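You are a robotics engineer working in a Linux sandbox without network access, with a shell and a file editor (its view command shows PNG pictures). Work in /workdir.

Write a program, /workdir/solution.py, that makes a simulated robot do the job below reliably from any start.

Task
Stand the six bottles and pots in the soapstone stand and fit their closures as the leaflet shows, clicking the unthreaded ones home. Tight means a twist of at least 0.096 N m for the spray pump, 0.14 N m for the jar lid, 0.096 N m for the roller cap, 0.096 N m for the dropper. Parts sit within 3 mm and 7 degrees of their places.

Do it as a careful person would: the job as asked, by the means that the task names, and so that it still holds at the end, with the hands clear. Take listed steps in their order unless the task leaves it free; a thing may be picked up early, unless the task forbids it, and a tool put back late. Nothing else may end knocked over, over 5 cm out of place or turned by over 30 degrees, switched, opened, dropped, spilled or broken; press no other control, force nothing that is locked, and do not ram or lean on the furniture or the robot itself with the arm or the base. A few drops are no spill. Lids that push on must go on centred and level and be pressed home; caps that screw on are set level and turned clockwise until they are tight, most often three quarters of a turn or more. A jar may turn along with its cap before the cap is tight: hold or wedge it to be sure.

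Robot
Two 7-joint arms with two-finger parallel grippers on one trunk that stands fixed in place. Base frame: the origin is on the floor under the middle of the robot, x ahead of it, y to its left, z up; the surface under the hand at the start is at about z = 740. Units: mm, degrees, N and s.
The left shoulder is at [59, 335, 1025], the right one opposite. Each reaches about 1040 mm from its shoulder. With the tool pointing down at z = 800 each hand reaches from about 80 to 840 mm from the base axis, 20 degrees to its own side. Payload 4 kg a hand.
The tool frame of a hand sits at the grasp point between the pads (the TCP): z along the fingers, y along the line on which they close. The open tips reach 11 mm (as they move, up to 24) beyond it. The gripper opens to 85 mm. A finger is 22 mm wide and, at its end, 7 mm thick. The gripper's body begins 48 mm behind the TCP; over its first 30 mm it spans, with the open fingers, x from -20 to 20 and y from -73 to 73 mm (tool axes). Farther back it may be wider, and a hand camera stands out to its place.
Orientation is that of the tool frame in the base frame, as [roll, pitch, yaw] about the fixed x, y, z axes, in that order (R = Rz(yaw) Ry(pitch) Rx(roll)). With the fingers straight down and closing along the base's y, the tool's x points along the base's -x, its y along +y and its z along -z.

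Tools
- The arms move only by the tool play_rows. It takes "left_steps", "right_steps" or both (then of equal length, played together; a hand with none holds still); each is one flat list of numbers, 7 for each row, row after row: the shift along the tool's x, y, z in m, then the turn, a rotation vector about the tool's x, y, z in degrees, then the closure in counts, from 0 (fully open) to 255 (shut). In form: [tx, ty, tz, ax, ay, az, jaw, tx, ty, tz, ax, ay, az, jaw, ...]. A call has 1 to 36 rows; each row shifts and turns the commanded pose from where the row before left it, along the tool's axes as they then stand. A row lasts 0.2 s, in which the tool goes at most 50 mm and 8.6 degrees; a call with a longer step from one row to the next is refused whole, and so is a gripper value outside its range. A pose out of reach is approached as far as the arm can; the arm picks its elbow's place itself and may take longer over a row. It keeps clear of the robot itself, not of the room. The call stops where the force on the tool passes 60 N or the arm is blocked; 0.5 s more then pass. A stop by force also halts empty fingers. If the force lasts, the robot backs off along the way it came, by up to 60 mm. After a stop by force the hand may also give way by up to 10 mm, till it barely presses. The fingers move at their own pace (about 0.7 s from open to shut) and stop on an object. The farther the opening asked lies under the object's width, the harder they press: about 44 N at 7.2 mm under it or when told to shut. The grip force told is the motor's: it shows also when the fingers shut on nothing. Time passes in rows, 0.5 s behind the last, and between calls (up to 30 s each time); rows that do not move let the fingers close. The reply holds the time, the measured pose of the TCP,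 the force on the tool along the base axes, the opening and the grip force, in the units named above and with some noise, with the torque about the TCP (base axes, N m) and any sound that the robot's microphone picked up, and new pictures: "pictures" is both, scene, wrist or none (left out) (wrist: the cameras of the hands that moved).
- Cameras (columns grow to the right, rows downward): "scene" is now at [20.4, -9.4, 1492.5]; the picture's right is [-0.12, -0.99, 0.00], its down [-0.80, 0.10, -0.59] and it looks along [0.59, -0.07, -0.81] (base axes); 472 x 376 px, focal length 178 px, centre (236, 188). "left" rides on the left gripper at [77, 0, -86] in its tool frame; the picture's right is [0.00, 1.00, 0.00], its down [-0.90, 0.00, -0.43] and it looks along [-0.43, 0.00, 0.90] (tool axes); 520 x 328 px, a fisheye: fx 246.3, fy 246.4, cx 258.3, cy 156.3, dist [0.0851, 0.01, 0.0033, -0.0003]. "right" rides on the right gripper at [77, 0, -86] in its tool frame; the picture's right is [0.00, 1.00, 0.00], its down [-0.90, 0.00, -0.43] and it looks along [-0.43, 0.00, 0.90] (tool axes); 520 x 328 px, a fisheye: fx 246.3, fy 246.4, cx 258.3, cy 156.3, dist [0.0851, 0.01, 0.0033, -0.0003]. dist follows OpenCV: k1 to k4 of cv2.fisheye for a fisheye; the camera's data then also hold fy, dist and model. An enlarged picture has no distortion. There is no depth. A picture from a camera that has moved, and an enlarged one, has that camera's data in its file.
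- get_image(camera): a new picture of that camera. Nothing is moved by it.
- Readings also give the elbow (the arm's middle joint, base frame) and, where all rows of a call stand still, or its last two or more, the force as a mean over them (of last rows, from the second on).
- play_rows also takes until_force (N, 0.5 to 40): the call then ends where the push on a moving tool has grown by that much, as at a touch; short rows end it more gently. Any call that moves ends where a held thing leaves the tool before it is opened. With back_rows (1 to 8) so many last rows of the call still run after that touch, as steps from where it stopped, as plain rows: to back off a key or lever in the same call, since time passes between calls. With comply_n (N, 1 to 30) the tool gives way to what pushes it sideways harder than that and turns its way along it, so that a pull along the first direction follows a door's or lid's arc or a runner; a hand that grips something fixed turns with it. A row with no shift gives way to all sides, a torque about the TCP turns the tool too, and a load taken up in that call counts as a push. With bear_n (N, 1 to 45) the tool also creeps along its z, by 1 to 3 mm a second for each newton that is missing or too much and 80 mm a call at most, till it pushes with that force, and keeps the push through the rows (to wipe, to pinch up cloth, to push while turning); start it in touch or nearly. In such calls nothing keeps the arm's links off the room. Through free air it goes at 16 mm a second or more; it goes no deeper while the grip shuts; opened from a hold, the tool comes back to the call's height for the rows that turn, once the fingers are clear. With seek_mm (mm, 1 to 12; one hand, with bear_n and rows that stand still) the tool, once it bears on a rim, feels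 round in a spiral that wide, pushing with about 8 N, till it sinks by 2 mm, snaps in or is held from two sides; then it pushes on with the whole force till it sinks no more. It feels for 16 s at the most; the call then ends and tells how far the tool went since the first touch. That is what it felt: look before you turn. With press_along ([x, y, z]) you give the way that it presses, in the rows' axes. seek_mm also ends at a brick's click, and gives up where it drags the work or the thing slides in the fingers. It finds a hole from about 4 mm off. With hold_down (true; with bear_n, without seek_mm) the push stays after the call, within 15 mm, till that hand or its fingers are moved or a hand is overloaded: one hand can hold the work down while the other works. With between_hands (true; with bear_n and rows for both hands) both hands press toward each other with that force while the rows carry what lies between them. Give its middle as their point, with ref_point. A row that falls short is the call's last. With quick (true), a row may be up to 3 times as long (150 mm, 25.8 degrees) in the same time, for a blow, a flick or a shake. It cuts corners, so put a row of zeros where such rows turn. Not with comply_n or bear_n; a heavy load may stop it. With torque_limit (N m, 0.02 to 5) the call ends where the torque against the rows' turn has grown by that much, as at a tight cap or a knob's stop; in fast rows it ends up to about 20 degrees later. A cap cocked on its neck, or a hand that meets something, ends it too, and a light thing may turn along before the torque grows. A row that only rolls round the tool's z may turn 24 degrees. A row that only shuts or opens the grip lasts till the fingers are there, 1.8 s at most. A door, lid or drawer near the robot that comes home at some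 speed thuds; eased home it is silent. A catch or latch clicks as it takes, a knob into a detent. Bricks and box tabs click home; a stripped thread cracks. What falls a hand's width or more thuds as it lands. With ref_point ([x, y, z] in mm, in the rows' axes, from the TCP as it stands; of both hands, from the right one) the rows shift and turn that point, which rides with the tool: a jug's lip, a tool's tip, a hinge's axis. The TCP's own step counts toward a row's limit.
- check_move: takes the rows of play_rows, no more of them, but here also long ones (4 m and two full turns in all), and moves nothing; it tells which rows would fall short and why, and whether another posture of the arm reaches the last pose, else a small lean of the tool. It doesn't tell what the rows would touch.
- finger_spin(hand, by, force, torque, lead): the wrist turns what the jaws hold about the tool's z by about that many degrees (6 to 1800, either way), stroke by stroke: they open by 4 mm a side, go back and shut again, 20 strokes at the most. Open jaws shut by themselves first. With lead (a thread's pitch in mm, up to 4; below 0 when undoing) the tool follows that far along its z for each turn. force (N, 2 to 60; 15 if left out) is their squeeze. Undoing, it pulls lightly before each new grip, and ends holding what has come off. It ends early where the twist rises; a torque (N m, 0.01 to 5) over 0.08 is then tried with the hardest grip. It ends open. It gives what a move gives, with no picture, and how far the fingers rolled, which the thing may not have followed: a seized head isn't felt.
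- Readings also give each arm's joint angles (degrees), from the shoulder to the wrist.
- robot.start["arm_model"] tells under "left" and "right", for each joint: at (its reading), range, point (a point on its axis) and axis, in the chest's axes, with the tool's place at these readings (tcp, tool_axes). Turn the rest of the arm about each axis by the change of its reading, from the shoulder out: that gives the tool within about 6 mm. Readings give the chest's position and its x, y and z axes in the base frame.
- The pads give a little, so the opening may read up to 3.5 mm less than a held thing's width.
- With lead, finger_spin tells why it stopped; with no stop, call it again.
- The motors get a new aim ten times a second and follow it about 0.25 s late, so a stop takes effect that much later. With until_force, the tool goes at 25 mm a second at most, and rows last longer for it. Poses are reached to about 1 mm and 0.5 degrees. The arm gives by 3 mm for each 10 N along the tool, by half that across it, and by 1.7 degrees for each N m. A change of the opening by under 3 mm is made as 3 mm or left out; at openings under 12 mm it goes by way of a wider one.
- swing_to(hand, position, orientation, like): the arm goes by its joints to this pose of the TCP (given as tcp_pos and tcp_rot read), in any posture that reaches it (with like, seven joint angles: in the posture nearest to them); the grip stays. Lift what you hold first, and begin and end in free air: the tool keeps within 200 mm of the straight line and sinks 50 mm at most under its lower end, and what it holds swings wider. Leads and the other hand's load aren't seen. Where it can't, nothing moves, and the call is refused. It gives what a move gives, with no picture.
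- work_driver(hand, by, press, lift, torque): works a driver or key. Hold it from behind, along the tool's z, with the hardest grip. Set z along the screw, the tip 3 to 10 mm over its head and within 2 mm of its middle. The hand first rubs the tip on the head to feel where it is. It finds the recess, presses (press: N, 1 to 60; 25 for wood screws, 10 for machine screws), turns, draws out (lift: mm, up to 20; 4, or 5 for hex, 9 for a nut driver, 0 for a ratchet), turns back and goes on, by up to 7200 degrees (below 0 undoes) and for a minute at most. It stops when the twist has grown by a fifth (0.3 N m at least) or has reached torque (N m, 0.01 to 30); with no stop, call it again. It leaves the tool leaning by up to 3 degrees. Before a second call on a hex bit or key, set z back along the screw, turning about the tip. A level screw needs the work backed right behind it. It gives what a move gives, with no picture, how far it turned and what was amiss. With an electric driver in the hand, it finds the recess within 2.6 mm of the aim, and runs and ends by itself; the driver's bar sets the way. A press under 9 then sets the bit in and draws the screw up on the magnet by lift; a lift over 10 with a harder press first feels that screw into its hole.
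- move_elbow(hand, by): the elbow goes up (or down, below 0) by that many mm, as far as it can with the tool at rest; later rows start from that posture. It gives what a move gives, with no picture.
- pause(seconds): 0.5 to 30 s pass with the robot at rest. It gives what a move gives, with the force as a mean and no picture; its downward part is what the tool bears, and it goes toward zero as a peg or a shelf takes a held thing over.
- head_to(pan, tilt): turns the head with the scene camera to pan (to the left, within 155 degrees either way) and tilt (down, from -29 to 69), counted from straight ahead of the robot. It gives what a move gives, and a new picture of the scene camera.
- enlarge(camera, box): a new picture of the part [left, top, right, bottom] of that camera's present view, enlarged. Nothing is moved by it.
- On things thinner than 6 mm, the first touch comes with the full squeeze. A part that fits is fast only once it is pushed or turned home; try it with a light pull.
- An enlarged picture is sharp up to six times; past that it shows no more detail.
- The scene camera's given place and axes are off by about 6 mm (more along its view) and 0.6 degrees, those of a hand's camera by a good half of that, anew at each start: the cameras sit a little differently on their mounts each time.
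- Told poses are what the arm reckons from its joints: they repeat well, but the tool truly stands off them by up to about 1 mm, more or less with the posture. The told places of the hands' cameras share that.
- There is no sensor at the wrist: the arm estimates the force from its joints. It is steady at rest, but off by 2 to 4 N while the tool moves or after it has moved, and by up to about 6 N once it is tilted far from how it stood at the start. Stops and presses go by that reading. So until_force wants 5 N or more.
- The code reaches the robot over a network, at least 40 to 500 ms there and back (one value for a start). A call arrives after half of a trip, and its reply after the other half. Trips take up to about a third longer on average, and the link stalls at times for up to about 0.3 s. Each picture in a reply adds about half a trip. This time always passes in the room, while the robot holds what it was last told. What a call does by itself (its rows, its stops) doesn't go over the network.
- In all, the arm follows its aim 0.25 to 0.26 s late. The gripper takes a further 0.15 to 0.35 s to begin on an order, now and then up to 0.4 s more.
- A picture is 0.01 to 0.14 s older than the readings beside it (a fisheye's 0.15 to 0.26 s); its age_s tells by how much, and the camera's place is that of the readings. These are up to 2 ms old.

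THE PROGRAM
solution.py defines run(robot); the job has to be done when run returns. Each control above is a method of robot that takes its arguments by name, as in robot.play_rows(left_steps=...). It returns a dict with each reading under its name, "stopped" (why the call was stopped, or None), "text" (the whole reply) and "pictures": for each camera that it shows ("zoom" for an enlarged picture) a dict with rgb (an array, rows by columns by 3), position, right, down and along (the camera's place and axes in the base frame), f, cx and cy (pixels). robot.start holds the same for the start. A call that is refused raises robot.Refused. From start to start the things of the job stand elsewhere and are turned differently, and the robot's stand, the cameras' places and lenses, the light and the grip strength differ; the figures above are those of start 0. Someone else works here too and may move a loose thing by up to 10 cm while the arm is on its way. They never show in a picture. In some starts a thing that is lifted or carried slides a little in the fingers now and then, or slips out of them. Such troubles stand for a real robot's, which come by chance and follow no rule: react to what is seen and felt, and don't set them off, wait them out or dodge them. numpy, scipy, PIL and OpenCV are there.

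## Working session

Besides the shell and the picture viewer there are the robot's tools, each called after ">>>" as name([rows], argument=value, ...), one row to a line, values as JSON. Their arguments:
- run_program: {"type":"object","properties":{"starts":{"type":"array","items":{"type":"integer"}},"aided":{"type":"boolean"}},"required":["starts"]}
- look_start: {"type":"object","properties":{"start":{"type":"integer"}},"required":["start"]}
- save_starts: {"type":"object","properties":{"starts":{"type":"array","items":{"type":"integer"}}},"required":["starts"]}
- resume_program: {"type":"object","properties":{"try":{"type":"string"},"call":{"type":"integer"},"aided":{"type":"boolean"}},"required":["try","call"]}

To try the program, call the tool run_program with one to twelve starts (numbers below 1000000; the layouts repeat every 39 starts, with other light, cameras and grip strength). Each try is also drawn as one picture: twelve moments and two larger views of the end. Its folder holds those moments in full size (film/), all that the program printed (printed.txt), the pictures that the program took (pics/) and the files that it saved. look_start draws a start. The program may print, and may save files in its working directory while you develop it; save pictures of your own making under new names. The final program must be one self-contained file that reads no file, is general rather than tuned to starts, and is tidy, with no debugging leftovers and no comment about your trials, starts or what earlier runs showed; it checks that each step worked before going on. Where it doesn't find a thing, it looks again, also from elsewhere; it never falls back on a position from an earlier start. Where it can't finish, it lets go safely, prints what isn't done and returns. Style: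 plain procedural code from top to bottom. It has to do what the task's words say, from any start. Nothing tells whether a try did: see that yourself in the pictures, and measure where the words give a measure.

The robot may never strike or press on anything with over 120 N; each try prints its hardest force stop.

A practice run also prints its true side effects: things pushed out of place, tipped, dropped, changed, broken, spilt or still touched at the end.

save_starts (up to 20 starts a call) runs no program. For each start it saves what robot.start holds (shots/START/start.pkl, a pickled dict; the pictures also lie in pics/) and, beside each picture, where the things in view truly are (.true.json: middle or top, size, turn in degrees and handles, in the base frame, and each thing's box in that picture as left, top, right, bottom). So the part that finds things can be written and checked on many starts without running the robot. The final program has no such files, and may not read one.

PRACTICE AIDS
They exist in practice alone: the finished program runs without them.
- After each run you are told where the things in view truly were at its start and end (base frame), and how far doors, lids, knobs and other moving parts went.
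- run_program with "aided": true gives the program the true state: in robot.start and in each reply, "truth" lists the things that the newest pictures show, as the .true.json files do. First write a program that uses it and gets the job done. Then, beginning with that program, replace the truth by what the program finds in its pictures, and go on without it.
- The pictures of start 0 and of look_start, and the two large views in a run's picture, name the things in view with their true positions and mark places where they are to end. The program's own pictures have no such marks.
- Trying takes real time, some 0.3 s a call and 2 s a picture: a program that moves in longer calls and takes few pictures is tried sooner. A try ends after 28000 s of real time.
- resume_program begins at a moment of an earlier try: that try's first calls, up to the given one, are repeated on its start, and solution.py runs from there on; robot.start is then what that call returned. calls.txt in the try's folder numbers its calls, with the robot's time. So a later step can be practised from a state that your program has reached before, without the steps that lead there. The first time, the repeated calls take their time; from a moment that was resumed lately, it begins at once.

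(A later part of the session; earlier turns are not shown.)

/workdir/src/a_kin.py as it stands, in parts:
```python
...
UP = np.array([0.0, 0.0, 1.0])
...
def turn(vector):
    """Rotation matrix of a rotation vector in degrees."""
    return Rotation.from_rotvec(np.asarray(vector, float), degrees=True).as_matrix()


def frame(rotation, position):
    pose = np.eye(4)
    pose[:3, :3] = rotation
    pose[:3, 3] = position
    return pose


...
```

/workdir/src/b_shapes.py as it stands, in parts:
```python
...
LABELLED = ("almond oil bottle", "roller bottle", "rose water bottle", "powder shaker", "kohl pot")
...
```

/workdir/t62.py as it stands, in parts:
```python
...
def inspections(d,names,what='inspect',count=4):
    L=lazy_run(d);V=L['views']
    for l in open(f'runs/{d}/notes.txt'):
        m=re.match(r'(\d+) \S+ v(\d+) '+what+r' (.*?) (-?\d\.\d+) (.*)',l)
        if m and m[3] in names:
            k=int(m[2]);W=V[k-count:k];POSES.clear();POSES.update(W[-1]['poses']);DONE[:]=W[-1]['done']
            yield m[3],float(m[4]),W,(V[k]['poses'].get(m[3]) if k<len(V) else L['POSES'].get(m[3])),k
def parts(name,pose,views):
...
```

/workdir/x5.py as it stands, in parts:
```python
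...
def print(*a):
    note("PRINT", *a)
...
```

```bash
cd /workdir && cat src/g_find.py
```

```text
def hues(view, pixels):
    """For each of some pixels: its tint against the stand's, its brightness against the picture's, and its contrast."""
    if "hues" not in view:
        smooth = cv2.GaussianBlur(view["rgb"].astype(np.float32), (0, 0), 1.0)
        bright = np.log(smooth.max(axis=2) + 6)
        scale = view["f"] / max(view["pose"][2, 3] - ROOM["top"], 100)
        contrast = cv2.GaussianBlur(np.hypot(*np.gradient(bright)) * scale, (0, 0), 1.5 * scale)
        layers = [tint(smooth) - CAMERAS[view["hand"]]["white"], bright - np.percentile(bright[::8, ::8], 60), contrast]
        view["hues"] = cv2.resize((1000 * np.dstack(layers)).astype(np.int16), None, fx=0.5, fy=0.5, interpolation=cv2.INTER_AREA)
    return sample(view["hues"], pixels / 2) / np.float32(1000)


def likeness(name, hue):
    """From 0 to 1: how well hues agree with a thing's colour."""
    start, end = np.float32(COLOURS[name][:4]).reshape(2, 2)
    off, run = hue[..., :2] - start, end - start
    off = off - np.clip(off @ run / (run @ run), 0, 1)[..., None] * run
    alike = np.exp(-0.5 * (off * off).sum(axis=-1) / COLOURS[name][4] ** 2)
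    dark = np.clip((-0.3 - hue[..., 2]) / 0.35, 0, 1)
    if name in DARK:
        return alike * dark
    if name in MIRRORING:
        return alike * np.clip((hue[..., 3] - 0.03) / 0.06, 0, 1) * (1 - 0.7 * dark)
    return alike * (1 - dark) if COLOURS[name][4] < 0.055 else alike


def templates(name):
    """A thing's outline, thinned to few points, for each direction from which it may be seen."""
    shape = PARTS[name]
    if "templates" not in shape:
        table = []
        for pitch in np.arange(3.75, 180, 7.5):
            for spin in np.arange(5, 90, 10) if shape["square"] else [0]:
                edges = outline(name, shape["middle"] + 330 * turn(UP * spin) @ turn([0, pitch, 0]) @ UP)
                total = np.cumsum(edges["weights"])
                picks = np.searchsorted(total, (np.arange(44) + 0.5) / 44 * total[-1])
                table.append(np.c_[edges["points"], edges["outward"], edges["outer"]][picks])
        shape["templates"] = np.array(table).reshape(24, -1, 44, 7)
    return shape["templates"]


def attitudes(name):
    """The ways in which a thing may lie or stand, and which of them need nothing to lean on."""
    shape = PARTS[name]
    leaning = (68, 79, 100, 111, 122) if shape["height"] > 6 * shape["radius"] else range(15, 170, 15)
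    tilts = shape["rests"] + [tilt for tilt in leaning if np.abs(np.subtract(shape["rests"], tilt)).min() > 8]
    rotations = []
    for tilt in (0,) if name in SLEEVES else tilts:
        count = max(1, round(np.sin(np.radians(tilt)) * np.clip(0.7 * shape["height"], 24, 60)))
        spins = (0,) if not shape["square"] else (0, 15, 30, 45, 60, 75) if count == 1 else (0, 22, 45, 68)
        rotations += [(heading, tilt, spin) for heading in np.arange(count) * 360 / count for spin in spins]
    steady = [tilt in shape["rests"] and (spin == 0 or tilt % 180 == 0) for _, tilt, spin in rotations]
    return Rotation.from_euler("ZYZ", rotations, degrees=True).as_matrix(), np.array(steady)


def evidence(name, view, centre, radius):
    """Round a place, for sixteen outward directions: how much each spot looks like the thing's edge."""
    scale = view["f"] / np.linalg.norm(centre - view["pose"][:3, 3])
    cell, half = 1.3 * scale, int(radius / 1.3) + 2
    corner = project(view, centre) - cell * half
    pixels = corner + cell * np.stack(np.meshgrid(*[np.arange(2 * half)] * 2), axis=-1)
    picture = sample(cv2.GaussianBlur(colours(view), (0, 0), 0.35 * cell), pixels) / np.float32(16)
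    slack = 2 if PARTS[name]["extent"] < 24 else 3
    alike = cv2.GaussianBlur(likeness(name, hues(view, pixels)).astype(np.float32), (0, 0), 0.65 * slack)
    down, right = np.gradient(picture, axis=(0, 1))
    whole = (down ** 2 + right ** 2).sum(axis=2) + 1e-6
    slopes = np.gradient(alike)
    maps = np.zeros((2, 16, 2 * half, 2 * half), np.float32)
    for k, angle in enumerate(np.arange(8) * np.pi / 8):
        part = ((np.cos(angle) * right + np.sin(angle) * down) ** 2).sum(axis=2)
        edge = ((part / whole) ** 3 * part / (part + 50)).astype(np.float32)
        edge = cv2.GaussianBlur(cv2.dilate(edge, np.ones((slack, slack)), anchor=(slack - 2, slack - 2)), (0, 0), 0.4 * slack)
        fall = -1.5 * slack * (np.cos(angle) * slopes[1] + np.sin(angle) * slopes[0])
        maps[0, k], maps[0, k + 8], maps[1, k], maps[1, k + 8] = edge, edge, edge + fall, edge - fall
    return np.where(inside(view, pixels) & ~covered(view, name, pixels), maps, np.float32(0.5)), corner, cell


def covered(view, name, pixels, grow=0.0):
    """Which pixels of a view show the fingers or things other than the named one."""
    mask = np.zeros(view["rgb"].shape[:2], np.uint8)
    rows = screens(view, name)
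    for row in rows[inside(view, project(view, rows[:, 9:12]), -200)]:
        half, corner = row[12] + grow, row[15]
        ring = ring_points([(0, half, corner)])[0][0, ::3] * [1, (row[13] + grow) / half, 0]
        points = np.r_[ring + UP * (row[14] + grow), ring - UP * (row[14] + grow)] @ row[:9].reshape(3, 3).T + row[9:12]
        cv2.fillConvexPoly(mask, cv2.convexHull(np.clip(project(view, points), -3000, 3000).astype(np.int32)), 1)
    return sample(mask, pixels) > 0


def floors(place, radius):
    """The heights of what a thing near a place may rest on."""
    levels = []
    for pose, half in [(pose, BOARD["half"]) for pose in ROOM["boards"].values()] + [(POSES["stand"], STAND["half"])]:
        beyond = (np.abs(placed(inverse(pose), [*place[:2], 0])[:2]) - half).max()
        if beyond <= -radius:
            return [pose[2, 3]]
        if beyond < radius:
            levels += [pose[2, 3], (pose[2, 3] + ROOM["top"]) / 2]
    return levels + [ROOM["top"]]


def guesses(name, place, views, count):
    """The poses near a place at which a thing's outline agrees best with some views."""
    shape, table = PARTS[name], templates(name)
    rotations, steady = attitudes(name)
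    skin = shape["points"][:, ::4].reshape(-1, 3) - shape["middle"]
    centres = np.c_[np.tile(place[:2], (len(rotations), 1)), -(rotations[:, 2] @ skin.T).min(axis=1)]
    spread = np.arange(-6, 7) * np.clip(shape["extent"] / 11, 1.5, 3)
    levels = np.unique(floors(place, shape["extent"]))
    centres[:, 2] += levels[0]
    shifts = np.stack(np.meshgrid(spread, spread, levels - levels[0]), axis=-1).reshape(-1, 3)
    scores = np.zeros((len(rotations), len(shifts)), np.float32)
    middle = centres.mean(axis=0)
    for view in views:
        maps, corner, cell = evidence(name, view, middle, 1.25 * shape["extent"] + 0.5 * np.ptp(centres[:, 2]) + 28)
        eye = np.einsum("nij,ni->nj", rotations, unit(view["pose"][:3, 3] - centres))
        heading = np.degrees(np.arctan2(eye[:, 1], eye[:, 0])) % 360
        rest = heading % 90 if shape["square"] else 0 * heading
        edges = table[np.minimum(np.degrees(np.arccos(eye[:, 2])) // 7.5, 23).astype(int), (rest // 10).astype(int) % 9]
        turned = (rotations @ turn((heading - rest)[:, None] * UP)).transpose(0, 2, 1)
        points = (edges[..., :3] - shape["middle"]) @ turned + centres[:, None]
        pixels = project(view, points)
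        outward = project(view, points + edges[..., 3:6] @ turned) - pixels
        bins = np.round(np.arctan2(outward[..., 1], outward[..., 0]) * 8 / np.pi) % 16 + 16 * edges[..., 6]
        size = maps.shape[-1]
        cells = np.clip(np.round((pixels - corner) / cell), 0, size - 1)
        moves = np.round((project(view, middle + shifts) - project(view, middle)) / cell) @ [1, size]
        index = ((bins * size + cells[..., 1]) * size + cells[..., 0]).astype(np.int32)
        for column in index.T:
            scores += maps.take(column[:, None] + moves.astype(np.int32), mode="clip")
    best, poses = scores.max(axis=1) / 44 / len(views) + 0.1 * steady, []
    while len(poses) < count and np.isfinite(best.max()):
        k = best.argmax()
        poses.append((best[k], frame(rotations[k], centres[k] + shifts[scores[k].argmax()] - rotations[k] @ shape["middle"])))
        alike = rotations[:, :, 2] @ rotations[k, :, 2] > np.cos(np.radians(min(32, 900 / shape["height"])))
        if shape["square"]:
            alike &= np.abs(rotations[k, :, 0] @ rotations[:, :, :2]).max(axis=1) > 0.9
        best[alike] = -np.inf
    return poses


def rested(name, pose):
    """The nearest pose in which a thing lies flat on the table, a board or the stand; None if far from any."""
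    shape = PARTS[name]
    heading = np.degrees(np.arctan2(pose[1, 2], pose[0, 2]))
    tilt = min(shape["rests"], key=lambda rest: abs(rest - angle_between(pose[:3, 2], UP)), default=90)
    rotation = turn(unit(np.cross(UP, pose[:3, 2] + [1e-9, 0, 0])) * (tilt - angle_between(pose[:3, 2], UP))) @ pose[:3, :3]
    if shape["square"] and tilt % 180:
        choices = [turn(UP * heading) @ turn([0, tilt, 0]) @ turn(UP * spin) for spin in range(0, 360, 90)]
        rotation = max(choices, key=lambda choice: choice[:, 0] @ pose[:3, 0])
    centre = placed(pose, shape["middle"])
    flat = frame(rotation, centre - rotation @ shape["middle"])
    drop = placed(flat, shape["skin"])[:, 2].min() - floors(centre, 0)[0]
    return shifted(flat, -UP * drop) if abs(drop) < 6 and np.linalg.norm(turn_between(pose, flat)) < 28 else None


def merit(name, pose, views):
    """How much speaks for a pose: edges found and colours that agree, less those that are missing.

    The sides of a standing mirror look like the ground, so it is judged by its top."""
    total = length = 0.0
    for view in views:
        match = match_edges(name, pose, view, 1.2)
        near = np.exp(-(match["offsets"] / np.hypot(1.0, 0.7 * match["scale"])) ** 2)
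        found = near * np.clip((match["strength"] - 3) / 8, 0, 1) - 0.4
        if name in MIRRORING and pose[2, 2] > 0.9:
            weights = match["weights"] * np.where(match["points"][:, 2] > PARTS[name]["height"] - 0.5, 2.5, 0.2)
            total, length = total + weights @ found, length + weights.sum()
            continue
        within, without = (likeness(name, hues(view, match["pixels"] + match["normals"] * match["scale"] * step))
                           for step in (-1.5, 2.0))
        total += match["weights"] @ (found + 0.4 * match["outer"] * (within - without - 0.3))
        length += match["weights"] @ match["outer"]
    return total / (length + 40)


def refined(name, pose, views, reaches=(4, 3, 2, 1.5, 1.2)):
    """The merit and pose that a rough pose leads to; lying flat is favoured over leaning."""
    pose = fit(name, pose, views, reaches, (8, 8, 4) + ((0.2,) * 3 if name in SLEEVES else (12,) * 3))
    score, flat = merit(name, pose, views), rested(name, pose)
    if flat is not None:
        flat = fit(name, flat, views, (2.5, 1.5, 1.2), (8, 8, 0.5, 0.3, 0.3, 12))
        score, pose = max((score, pose), (merit(name, flat, views) + 0.06, flat), key=lambda pair: pair[0])
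    return score, pose


def views_of(place, views, count):
    """Some of the views that show a place, from directions as unlike as can be."""
    place = np.array([*place[:2], ROOM["top"] + 25])
    views = [view for view in views if inside(view, project(view, place), 4)]
    rays = [unit(view["pose"][:3, 3] - place) for view in views]
    worth = [ray[2] ** 2 * (1 if inside(view, project(view, ball(place, 35))).all() else 0.4)
             for ray, view in zip(rays, views)]
    chosen = []
    while len(chosen) < min(count, len(views)):
        chosen.append(max(range(len(views)), key=lambda k: worth[k] * min(
            [40] + [angle_between(rays[k], rays[other]) for other in chosen])))
    return [views[k] for k in dict.fromkeys(chosen)]


def search_at(name, place, views, least=0.0, count=6):
    """The merit and the best pose of a thing near a place."""
    views = views_of(place, views, 5)
    best = (-1.0, None)
    for score, pose in guesses(name, place, views[:4], count) if views else ():
        if score > least:
            best = max(best, refined(name, pose, views), key=lambda pair: pair[0])
            least = max(least, 0.8 * score)
    return best


def search_sleeve(name, views):
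    """The merit and the best pose of a thing standing in its sleeve."""
    sleeve = SLEEVED[name]
    views = views_of(POSES[sleeve][:3, 3], views, 5)
    shoulder = next(ring[0] for ring in PARTS[name]["rings"] if ring[1] > SLEEVES[sleeve][2] + 1)
    pose = fit(name, shifted(POSES[sleeve], UP * (SLEEVES[sleeve][0] - shoulder)), views, (3, 2, 1.2), (2, 2, 3, 2, 2, 2))
    return merit(name, pose, views), pose


def table_grid(step, height):
    """Points over the whole table at some height."""
    sides = [np.arange(low, high, step) for low, high in zip(ROOM["low"], ROOM["high"])]
    return np.stack(np.meshgrid(*sides, [ROOM["top"] + height], indexing="ij"), axis=-1)[:, :, 0]


def is_over(points, pose, half):
    return (np.abs(placed(inverse(pose), points)[..., :2]) < half).all(axis=-1)


def search_standing(name, views):
    """The merit and the best pose of a mirroring cap that stands, found by the round edge of its top."""
    step, (height, radius, _) = 1.5, PARTS[name]["rings"][-1]
    grid = table_grid(step, height)
    grid[..., 2] += BOARD["high"] * sum(is_over(grid, pose, BOARD["half"]) for pose in ROOM["boards"].values())
    x, y = np.meshgrid(*[np.arange(-10, 11) * step] * 2, indexing="ij")
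    ring = np.exp(-(np.hypot(x, y) - radius) ** 2 - 2j * np.arctan2(y, x))
    total, count = np.zeros(grid.shape[:2], complex), np.full(grid.shape[:2], 0.7)
    for view in views:
        shown = inside(view, project(view, grid))
        for box in ndimage.find_objects(shown.astype(int)) if shown.sum() > 2000 else ():
            pixels = project(view, grid[box])
            along_x, along_y = np.gradient(sample(colours(view), pixels) / 16, axis=(0, 1))
            slope, clear = along_x + 1j * along_y, shown[box] & ~covered(view, name, pixels, 2.5)
            total[box] += clear * (slope ** 2).sum(axis=2) / ((np.abs(slope) ** 2).sum(axis=2) + 12)
            count[box] += clear
    scores = ndimage.convolve(total / count, ring).real
    best = (-1.0, None)
    for _ in range(4):
        top = grid[np.unravel_index(scores.argmax(), scores.shape)]
        scores[np.linalg.norm(grid - top, axis=2) < 2 * radius] = -np.inf
        best = max(best, refined(name, frame(np.eye(3), top - UP * height), views_of(top, views, 5), (2, 1.2)),
                   key=lambda pair: pair[0])
    return best


def colour_votes(names, views, grid):
    """For each thing, the share of the views that show its colour at each point of a grid."""
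    points = grid.reshape(-1, 3)
    cells, shades = [], []
    for view in views:
        pixels = project(view, points)
        shown = np.nonzero(inside(view, pixels))[0]
        cells.append(shown[~covered(view, None, pixels[shown], 2.5)])
        shades.append(hues(view, pixels[cells[-1]]))
    cells, shades = np.concatenate(cells), np.concatenate(shades)
    counts = np.bincount(cells, minlength=len(points)) + 0.5
    return {name: (np.bincount(cells, likeness(name, shades), len(points)) / counts).reshape(grid.shape[:2]) for name in names}


def colour_spots(names, views):
    """For each thing, the places on the table where the views agree on its colour."""
    step = 3
    grid = table_grid(step, 19)
    behind, aside, _ = placed(inverse(ROOM["leaflet"]), grid).transpose(2, 0, 1)
    free = (behind < 0) | (np.abs(aside) > LEAFLET["half"] + 0.6 * behind)
    on_stand = is_over(grid, POSES["stand"], np.add(STAND["half"], 4))
    on_board = sum(is_over(grid, pose, np.subtract(BOARD["half"], 16)) for pose in ROOM["boards"].values())
    on_towel = prism_distance(grid.reshape(-1, 3), towel_rounds()).min(axis=0, initial=99).reshape(free.shape) < 0
    spots = {}
    for name, votes in colour_votes(names, views, grid).items():
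        votes *= free * np.where(on_towel, 0.3, 1)
        votes *= on_board if name in SLEEVES else np.where(on_stand & (abs(COLOURS[name][0]) < 0.1), 0.2, 1)
        shape = PARTS[name]
        found = []
        for size in {shape["radius"], max(shape["radius"], 0.5 * shape["height"] * shape["square"])}:
            near, wide = (ndimage.gaussian_filter(votes, 0.55 * size / step * k) for k in (1, 3))
            peak = near - 0.7 * wide
            tops = (peak == ndimage.maximum_filter(peak, 5)) & (peak > max(0.02, 0.2 * peak.max()))
            found += zip(peak[tops] / max(peak.max(), 1e-6), grid[tops, :2])
        spots[name] = []
        for _, place in sorted(found, key=lambda pair: -pair[0]):
            if all(np.linalg.norm(place - earlier) > 7 for earlier in spots[name]):
                spots[name].append(place)
    return spots


def find_towel(views):
    """Note the crumpled towel as a heap of upright rounds."""
    step = 3
    grid = table_grid(step, 22)
    patches = blobs(ndimage.gaussian_filter(colour_votes(["towel"], views, grid)["towel"], 1) > 0.35, 1000)
    if patches:
        left = ndimage.binary_fill_holes(ndimage.binary_closing(patches[0], iterations=5) | patches[0])
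        depth = step * ndimage.distance_transform_edt(left)
        for name in TOWEL["rounds"]:
            cell = np.unravel_index((depth * (left + 0.001)).argmax(), depth.shape)
            radius = depth[cell] + 3
            ROOM["fixtures"][name] = prism(frame(np.eye(3), [*grid[cell][:2], ROOM["top"]]), radius, radius,
                                           -TOWEL["high"], TOWEL["high"], radius)
            left &= np.linalg.norm(grid - grid[cell], axis=2) > radius


def overlap(name, pose):
    """How deep a thing at a pose would be inside the others."""
    rows = [row for thing, at in POSES.items() if thing not in (name, "stand") for row in part_prisms(thing, at)]
    shape = PARTS[name]
    points = placed(pose, np.r_[shape["skin"][::3], np.linspace(0, shape["height"], 12)[:, None] * UP])
    return -prism_distance(points, np.array(rows)).min() if rows else -1.0


def search(names, views):
    """Look for things in views and note those found, the plainest first; returns the places left in doubt."""
    for enough, tries in ((0.42, 3), (0.3, 6), (0.18, 10)):
        found = []
        for name, places in colour_spots([name for name in names if name not in POSES], views).items():
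            least = 0.45
            if SLEEVED.get(name) in POSES:
                found.append((*search_sleeve(name, views), name, True))
            if name in MIRRORING and tries > 3:
                found.append((*search_standing(name, views), name, False))
            for place in places[:tries]:
                found.append((*search_at(name, place, views, least), name, False))
                least = max(least, found[-1][0] + 0.15)
        found.sort(key=lambda entry: -entry[0] * PARTS[entry[2]]["radius"] ** 0.3)
        for score, pose, name, sleeved in found:
            if score > enough and name not in POSES and (sleeved or overlap(name, pose) < 3.5):
                POSES[name] = pose
    return [(name, pose) for score, pose, name, _ in found if name not in POSES and score > 0 and overlap(name, pose) < 6]
```

```bash
cd /workdir && cat t62.py | head -40; grep -n "seated almond\|seated kohl pot" runs/021_start22/notes.txt; cat fake.py | head -70
```

```text
exec(open('lib.py').read())
import re
def inspections(d,names,what='inspect',count=4):
    L=lazy_run(d);V=L['views']
    for l in open(f'runs/{d}/notes.txt'):
        m=re.match(r'(\d+) \S+ v(\d+) '+what+r' (.*?) (-?\d\.\d+) (.*)',l)
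        if m and m[3] in names:
            k=int(m[2]);W=V[k-count:k];POSES.clear();POSES.update(W[-1]['poses']);DONE[:]=W[-1]['done']
            yield m[3],float(m[4]),W,(V[k]['poses'].get(m[3]) if k<len(V) else L['POSES'].get(m[3])),k
def parts(name,pose,views):
    half, top = PARTS[name]["radius"], PARTS[name]["rings"][2, 0]
    patch = np.stack(np.broadcast_arrays(np.linspace(-0.5, 0.5, 30) * half, -half, np.linspace(0.56, 0.86, 20)[:, None] * top), axis=-1)
    points = placed(pose, patch).reshape(-1, 3);out=[]
    for view in views:
        eye, pixels = view["pose"][:3, 3], project(view, points);view['rgb']
        shown = inside(view, pixels) & ~blocked(points, eye - points, screens(view, name))
        facing = max(0, -pose[:3, 1] @ unit(eye - points.mean(axis=0)) - 0.15) * (shown.mean() > 0.8)
        grey = np.log(sample(colours(view), pixels)[:, 0].reshape(20, 30) / np.float32(16) + 10)
        strokes = np.abs(grey - cv2.blur(grey, (7, 1))) > 0.05
        out.append((facing,strokes.mean(),likeness("label", hues(view, pixels)).mean()))
    out=np.array(out);w=out[:,0].sum()
    return w,*(out[:,0]@out[:,1:]/max(w,1e-6))
if sys.argv[0]=='t62.py':
  R=[]
  for s in sys.argv[1:]:
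    for name,sc,W,pose,k in inspections(f'021_start{s}',LABELLED):
        if pose is None or pose[2,2]<.9: continue
        P=[parts(name,pose@frame(turn(UP*a),[0,0,0]),W) for a in (0,90,180,270)]
        print(s,name[:6],' | '.join('%.2f %.2f %.2f'%p for p in P))
29:268 406s v90 seated almond oil bottle 0.57 (0.73 -0.89 0.31) 0.07
81:435 648s v130 seated kohl pot 0.61 (0.70 -1.07 0.52) -0.87
import warnings;warnings.filterwarnings("ignore");exec(open("lib.py").read())
OUT=[];T={'swings':0}
def note(*a):
    if a[0] in('plan',): OUT.append(' | '.join(str(x) for x in a[2:] if x))
def checkpoint(*a): pass
def extra_text(): return ''
def describe(p):
    g=p['grip'];return f"{p['hand'][0]} c{p['cost']:.0f} w{p['size']:.0f} pl{p['play']} {lean_of(p['start']@g):.0f}>{lean_of(p['goal']@g):.0f} z{(g[:3,3]+g[:3,2]*tip_reach(p['size']))[2]:.0f}"
def force_on(h): return np.zeros(3)
def put(hand,pose,j):
    NOW[hand+'_tcp_pos']=pose[:3,3].copy();NOW[hand+'_tcp_rot']=Rotation.from_matrix(pose[:3,:3]).as_euler('xyz',True);NOW[hand+'_joint angles']=np.array(j)
def play(hand,rows,**o):
    p=tool(hand);j=angles(hand)
    for r in rows:
        q=p@frame(turn(r[3:]),r[:3])
        if np.abs(r).max()>1e-6:
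            path=follow(hand,j,p,q)
            if path is None: raise Setback(f'FAKE: {hand} cannot follow at {q[:3,3].round()} {j.round()}')
            j=path[-1]
        p=q
    put(hand,p,j)
    if hand not in HELD or JAWS[hand]>width(hand): NOW[hand+'_gripper_width']=JAWS[hand]
    NOW['stopped']=None
    if 'bear_n' in o: LINK['clicked']=True
    return NOW
def swing(hand,j,goal): put(hand,goal,j);T["swings"]+=1;return True
def settle(): pass
def photograph(*a): return {}
def fit(name,pose,*a): return pose
def merit(*a): return .8
def support(*a): return 1,1
def is_empty(h): return False
def check_hold(h,also=None): return {}
def squeeze(h,size): JAWS[h]=size-3.5;NOW[h+'_gripper_width']=size
def inspect(name):
    c,r=bounds(name,POSES[name]);close_views(nearer_hand(c),c,r+12,4,[name]);return .8
def put_down(hand,goal):
    glide(hand,goal@inverse(HELD[hand][1]));let_go(hand)
def lower(hand,name):
    glide(hand,aim(hand,entry(name)+5));glide(hand,aim(hand,5 if SEATS.get(name,(0,0,0))[2] else 0))
def call(control,**a):
    assert control=='finger_spin';POSES[CUR]=frame(POSES[CUR][:3,:3],home(CUR)[:3,3]);return {'fingers rolled':120,'stopped':'x','strokes':1}
def setup(s):
    found(s);ROOM['berths']={};JAWS.update(left=85,right=85)
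    for n in GRIPS:
        if n in POSES:
            G=np.array([ROOM['fixtures'][k] for k in('table',0,1)]);POSES[n]=shifted(POSES[n],UP*max(0,-prism_distance(placed(POSES[n],PARTS[n]['skin']),G).min()))
    for h in HANDS:
        g=frame(hand_down(0,-10),REST[h]);put(h,g,postures(h,g[None],0)[0][0,0]);NOW[h+'_gripper_width']=85;note_berth(h)
def job(s,verbose=False):
    global CUR
    setup(s);t=time.time();res=[];T['swings']=0
    for name in [*POCKETS,*SEATS]:
        CUR=name;OUT.clear();bad=False
        for k in range(3 if name in POSES else 0):
            try: install(name);break
            except Setback as e:
                OUT.append(f'!! {e}');bad=True
                pickle.dump(dict(POSES=POSES,NOW=NOW,HELD=HELD,DONE=DONE,ROOM=ROOM),open(f'/tmp/fail_{s}_{name[:8]}_{k}.pkl','wb'))
                try: recover()
                except Setback as e: OUT.append(f'!!! {e}');HELD.clear()
        if name not in DONE: bad=True;POSES[name]=home(name);DONE.append(name)
        if bad or verbose or len(OUT)>2: res.append(f'   {name[:13]}: '+' ; '.join(OUT)[:330])
    print(f'== {s} {time.time()-t:.0f}s swings {T["swings"]}');[print(r) for r in res];sys.stdout.flush()
if __name__=='__main__' and sys.argv[0]=='fake.py':
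    for s in sys.argv[1:]: job(int(s))
def fail(s,name,k=0):
    setup(s);D=pickle.load(open(f'/tmp/fail_{s}_{name[:8]}_{k}.pkl','rb'))
    for key,v in D.items():
        g=globals()[key];g.clear();g.extend(v) if key=='DONE' else g.update(v)
```

```bash
cd /workdir && cat > t66.py <<'E'
exec(open('t62.py').read().split("if sys.argv")[0])
for s in sys.argv[1:]:
    for name,sc,W,pose,k in inspections(f'021_start{s}',LABELLED,'seated',3):
        if pose is None: continue
        P=[parts(name,pose@frame(turn(UP*a),[0,0,0]),W) for a in (0,90,180,270)]
        print(s,name[:6],' | '.join('%.2f %.2f'%(p[0],p[1]+.5*p[2]) for p in P))
E
python t66.py 22 0 3 4 5 8 12 2>&1 | tail -40
```

```text
22 almond 0.00 0.23 | 0.33 0.65 | 0.28 0.02 | 0.27 0.01
22 roller 0.29 0.74 | 0.30 0.00 | 0.00 0.05 | 0.34 0.00
22 rose w 0.00 0.00 | 0.32 0.00 | 0.08 0.02 | 0.27 0.00
22 powder 0.26 0.80 | 0.00 0.00 | 0.31 0.00 | 0.07 0.00
22 kohl p 0.00 0.00 | 0.32 0.30 | 0.33 0.23 | 0.28 0.22
0 almond 0.26 0.61 | 0.32 0.03 | 0.22 0.02 | 0.09 0.14
0 roller 0.33 0.75 | 0.33 0.00 | 0.03 0.03 | 0.27 0.00
0 rose w 0.09 0.45 | 0.31 0.00 | 0.01 0.03 | 0.26 0.00
0 powder 0.31 0.69 | 0.30 0.00 | 0.20 0.00 | 0.05 0.00
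0 kohl p 0.03 0.89 | 0.28 0.30 | 0.27 0.32 | 0.26 0.28
3 almond 0.09 0.73 | 0.00 0.00 | 0.30 0.01 | 0.47 0.00
3 roller 0.20 0.88 | 0.01 0.02 | 0.31 0.00 | 0.16 0.00
3 rose w 0.16 0.48 | 0.16 0.01 | 0.29 0.00 | 0.30 0.00
3 powder 0.00 0.00 | 0.28 0.00 | 0.45 0.00 | 0.28 0.00
3 kohl p 0.29 0.98 | 0.30 0.36 | 0.00 0.26 | 0.29 0.21
4 almond 0.46 0.59 | 0.59 0.00 | 0.03 0.20 | 0.00 0.00
4 roller 0.24 0.73 | 0.24 0.00 | 0.29 0.01 | 0.15 0.02
4 rose w 0.25 0.46 | 0.03 0.00 | 0.08 0.00 | 0.30 0.00
4 powder 0.00 0.00 | 0.22 0.00 | 0.12 0.00 | 0.31 0.00
4 kohl p 0.23 0.90 | 0.29 0.30 | 0.13 0.32 | 0.24 0.32
5 almond 0.43 0.66 | 0.13 0.03 | 0.16 0.10 | 0.44 0.02
5 roller 0.10 0.83 | 0.33 0.00 | 0.19 0.00 | 0.14 0.00
5 rose w 0.00 0.00 | 0.30 0.00 | 0.28 0.00 | 0.08 0.00
5 powder 0.40 0.76 | 0.13 0.00 | 0.14 0.00 | 0.38 0.00
5 kohl p 0.30 0.97 | 0.29 0.28 | 0.28 0.23 | 0.00 0.00
8 almond 0.33 0.62 | 0.19 0.12 | 0.13 0.22 | 0.30 0.00
8 roller 0.18 0.74 | 0.15 0.00 | 0.29 0.00 | 0.30 0.00
8 rose w 0.18 0.43 | 0.28 0.00 | 0.11 0.00 | 0.30 0.00
8 powder 0.31 0.78 | 0.17 0.00 | 0.10 0.04 | 0.28 0.00
8 kohl p 0.32 0.94 | 0.00 0.00 | 0.29 0.25 | 0.47 0.18
12 almond 0.46 0.73 | 0.04 0.13 | 0.34 0.00 | 0.04 0.35
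12 roller 0.25 0.90 | 0.06 0.00 | 0.12 0.02 | 0.27 0.00
12 rose w 0.07 0.61 | 0.25 0.00 | 0.23 0.00 | 0.07 0.00
12 powder 0.28 0.85 | 0.23 0.00 | 0.06 0.00 | 0.22 0.00
12 kohl p 0.24 0.95 | 0.27 0.29 | 0.08 0.27 | 0.26 0.27
```

```bash
cd /workdir && cat src/g_look.py; grep -n "def spot_stand" -A28 src/e_room.py; grep -l "moved\|Someone" runs/021_*/printed.txt | head -3; ls runs/021_start0
```

```text
def corners(pose, half):
    return placed(pose, [[x * half[0], y * half[1], 0] for x in (-1, 1) for y in (-1, 1)])


def stand_views(hand):
    """Views of the stand from sides and distances as unlike as the hand can reach."""
    centre = POSES["stand"][:3, 3]
    poses = np.array([viewpoint(hand, centre + turn(UP * yaw) @ [0, aside, 0], distance, yaw, lean)
                      for yaw in range(0, 360, 30) for lean in (-10, 20, 50)
                      for distance, aside in ((260, 0), (340, 80), (340, -80))])
    prisms = obstacles(hand)
    joints, cost = best_postures(hand, poses, angles(hand), prisms)
    usable = np.nonzero((cost < 3) & (nearest(poses, carried(hand), prisms).min(axis=1) > 16))[0]
    traits = np.c_[poses[:, :3, 0], 1.5 * poses[:, :3, 2], (poses[:, :3, 3] - centre) / 200]
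    chosen = list(usable[np.argsort(cost[usable])[:1]])
    while 0 < len(chosen) < min(7, len(usable)):
        novelty = np.linalg.norm(traits[usable, None] - traits[chosen], axis=2).min(axis=1)
        chosen.append(usable[np.argmax(novelty / (3 + cost[usable]))])
    views = []
    for k in sorted(chosen, key=lambda k: joints[k, 6] + joints[k, 4]):
        try:
            travel(hand, poses[k], joints[k])
        except Setback:
            continue
        settle()
        views.append(photograph(hand, corners(POSES["stand"], np.add(STAND["half"], 12))))
    return views


def calibrate(hand, views):
    """Measure how the hand's camera sits on its mount, and how it shows the stand's colour."""
    sightings, shades = [], []
    for view in views:
        if match_edges("stand", POSES["stand"], view, 2)["seen"] < 0.7:
            continue
        seeds = [(0, 0, 0)] if sightings else itertools.product((0, 180), (0, -18, 18), (0, -18, 18))
        tries = [POSES["stand"] @ frame(turn(UP * spin), [x, y, 0]) for spin, x, y in seeds]
        tries = [fit("stand", pose, [view], (14, 10, 6, 3), (15, 15, 4, 0.5, 0.5, 8)) for pose in tries]
        pose = max(tries, key=lambda guess: support("stand", guess, [view])[0])
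        pose = fit("stand", pose, [view], (3, 2, 1.5, 1), (10, 10, 10, 2, 2, 2))
        if support("stand", pose, [view])[0] > 0.6:
            POSES["stand"] = level(pose)
            sightings.append((view["told"], inverse(view["pose"]) @ pose))
            pixels = project(view, placed(pose, [[x, y, 0] for x in (-42, -38, 38, 42) for y in range(-50, 60, 5)]))
            shades.append(sample(view["rgb"], pixels[inside(view, pixels)]))
    if len(sightings) < 4:
        raise Setback(f"the {hand} camera does not see the stand well")

    def errors_of(values):
        fix, stand = frame(turn(values[3:6]), values[:3]), POSES["stand"] @ frame(turn(UP * values[9]), values[6:9])
        errors = [values[:6] / [2.5, 2.5, 5, 0.35, 0.35, 0.35]]
        for told, seen in sightings:
            pose = told @ fix @ seen
            errors += [(pose[:3, 3] - stand[:3, 3]) / 0.4, turn_between(stand, pose) / [0.15, 0.15, 0.07]]
        return np.concatenate(errors)

    values = optimize.least_squares(errors_of, np.zeros(10), loss="soft_l1", f_scale=1.5).x
    CAMERAS[hand].update(fix=frame(turn(values[3:6]), values[:3]), white=np.median(tint(np.concatenate(shades)), axis=0))
    POSES["stand"] = POSES["stand"] @ frame(turn(UP * values[9]), values[6:9])
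    for view in views:
        view["pose"] = view["told"] @ CAMERAS[hand]["fix"]


def level(pose):
    return frame(turn(UP * np.degrees(np.arctan2(pose[1, 0], pose[0, 0]))), pose[:3, 3])


def survey(hand, yaw=0):
    """Overlapping views from above of the hand's half of the table."""
    engage(hand)
    middle = np.mean([pose[:3, 3] for pose in ROOM["boards"].values()], axis=0)
    side = 1 if hand == "left" else -1
    views = []
    for column, y in enumerate(middle[1] + side * np.array([40, 235, 430])):
        for x in (middle[0] + np.array([-290, -150, -10, 110]))[::-1 if column % 2 else 1]:
            target = np.array([x, min(y, ROOM["high"][1] - 150), ROOM["top"]])
            try:
                travel(hand, viewpoint(hand, target, 350, yaw, np.interp(x, [330, 450], [8, 25])))
            except Setback:
                continue
            settle()
            views += [snap(hand, [left, 20, left + 170, 190]) for left in (93, 253)]
    return views


def measure_room(views):
    """Correct by the hands' views where the boards, the walls and the leaflet are."""
    drift = np.zeros(3)
    for key, rough in ROOM["boards"].items():
        ROOM["boards"][key] = fit("board", rough, views, (30, 20, 12, 6, 3, 1.5), (30, 30, 0.1, 0.03, 0.03, 3))
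        ROOM["fixtures"][key] = prism(ROOM["boards"][key], *BOARD["half"], -BOARD["high"], 0)
        drift[:2] += (ROOM["boards"][key] - rough)[:2, 3] / 2
    for name in ("back wall", "left wall", "window sill"):
        ROOM["fixtures"][name][9:12] += drift
    ROOM.update(low=ROOM["low"] + drift[:2], high=ROOM["high"] + drift[:2])
    foot = fit("leaflet", shifted(ROOM["leaflet"], drift), views, (30, 20, 12, 6, 3, 1.5), (30, 30, 0.1, 0.05, 0.05, 2))
    note_leaflet(foot, 2 if support("leaflet", foot, views)[0] > 0.15 else 12)


def look_round(pan):
    """The head camera's views of the table, with the head turned on by some angle."""
    ahead, tilt = NOW["head pan, tilt"]
    whole = make_view(call("head_to", pan=ahead + pan, tilt=tilt)["pictures"]["scene"])
    views = [whole]
    for y in (300, -100, -500):
        pixels = project(whole, ball(np.array([600, y, ROOM["top"]]), 330)[[0, 1, 3, 4]])
        box = np.clip([pixels.min(axis=0), pixels.max(axis=0)], 0, whole["rgb"].shape[1::-1])
        views.append(make_view(call("enlarge", camera="scene", box=box.astype(int).ravel().tolist())["pictures"]["zoom"]))
    return views


def begin(robot):
    LINK["robot"] = robot
    NOW.update(robot.start)
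    learn_arms(robot.start)
    learn_cameras(robot.start)
    for shape in PARTS.values():
        prepare_shape(shape)
    ROOM.update(top=TABLE, boards={}, berths={}, fixtures={"trunk": block([-200, -200, 0], [90, 200, 1600]),
                                                           "table": block([150, -2000, 0], [2000, 2000, TABLE + 150]),
                                                           "shelf": block([-500, -2000, SHELF], [2000, 2000, 2500])})
    JAWS.update(left=85, right=85)
    for hand in HANDS:
        note_berth(hand)
66:def spot_stand(views):
67-    """The stand's rough pose, by the pattern of its dark pockets."""
68-    step, height = 3, ROOM["top"] + STAND["high"]
69-    picture, places = table_picture(views, height, step)
70-    grey = picture[..., 1:].mean(axis=2).astype(np.float32)
71-    grid = np.stack(np.meshgrid(*[np.arange(-48, 49) * step] * 2, indexing="ij"), axis=-1)
72-    on_table = ((places > ROOM["low"] + 60) & (places < ROOM["high"] - 60)).all(axis=2)[48:-48, 48:-48]
73-    best = (-1, None)
74-    for yaw in range(0, 360, 6):
75-        local = grid @ turn([0, 0, yaw])[:2, :2]
76-        pattern = np.ones(grid.shape[:2], np.float32)
77-        for name, place in POCKETS.items():
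78-            pattern[np.abs(local - place).max(axis=2) < PARTS[name]["radius"]] = 0
79-        mask = (np.abs(local) < STAND["half"]).all(axis=2).astype(np.float32)
80-        scores = np.nan_to_num(cv2.matchTemplate(grey, pattern, cv2.TM_CCOEFF_NORMED, mask=mask), posinf=0) * on_table
81-        row, column = np.unravel_index(scores.argmax(), scores.shape)
82-        if scores.max() > best[0]:
83-            best = (scores.max(), frame(turn([0, 0, yaw]), [*places[row + 48, column + 48], height]))
84-    return best
calls.txt
checks.pkl
film
film.png
log.pkl
notes.txt
pics
printed.txt
setbacks.txt
solution.py
trace.txt
```

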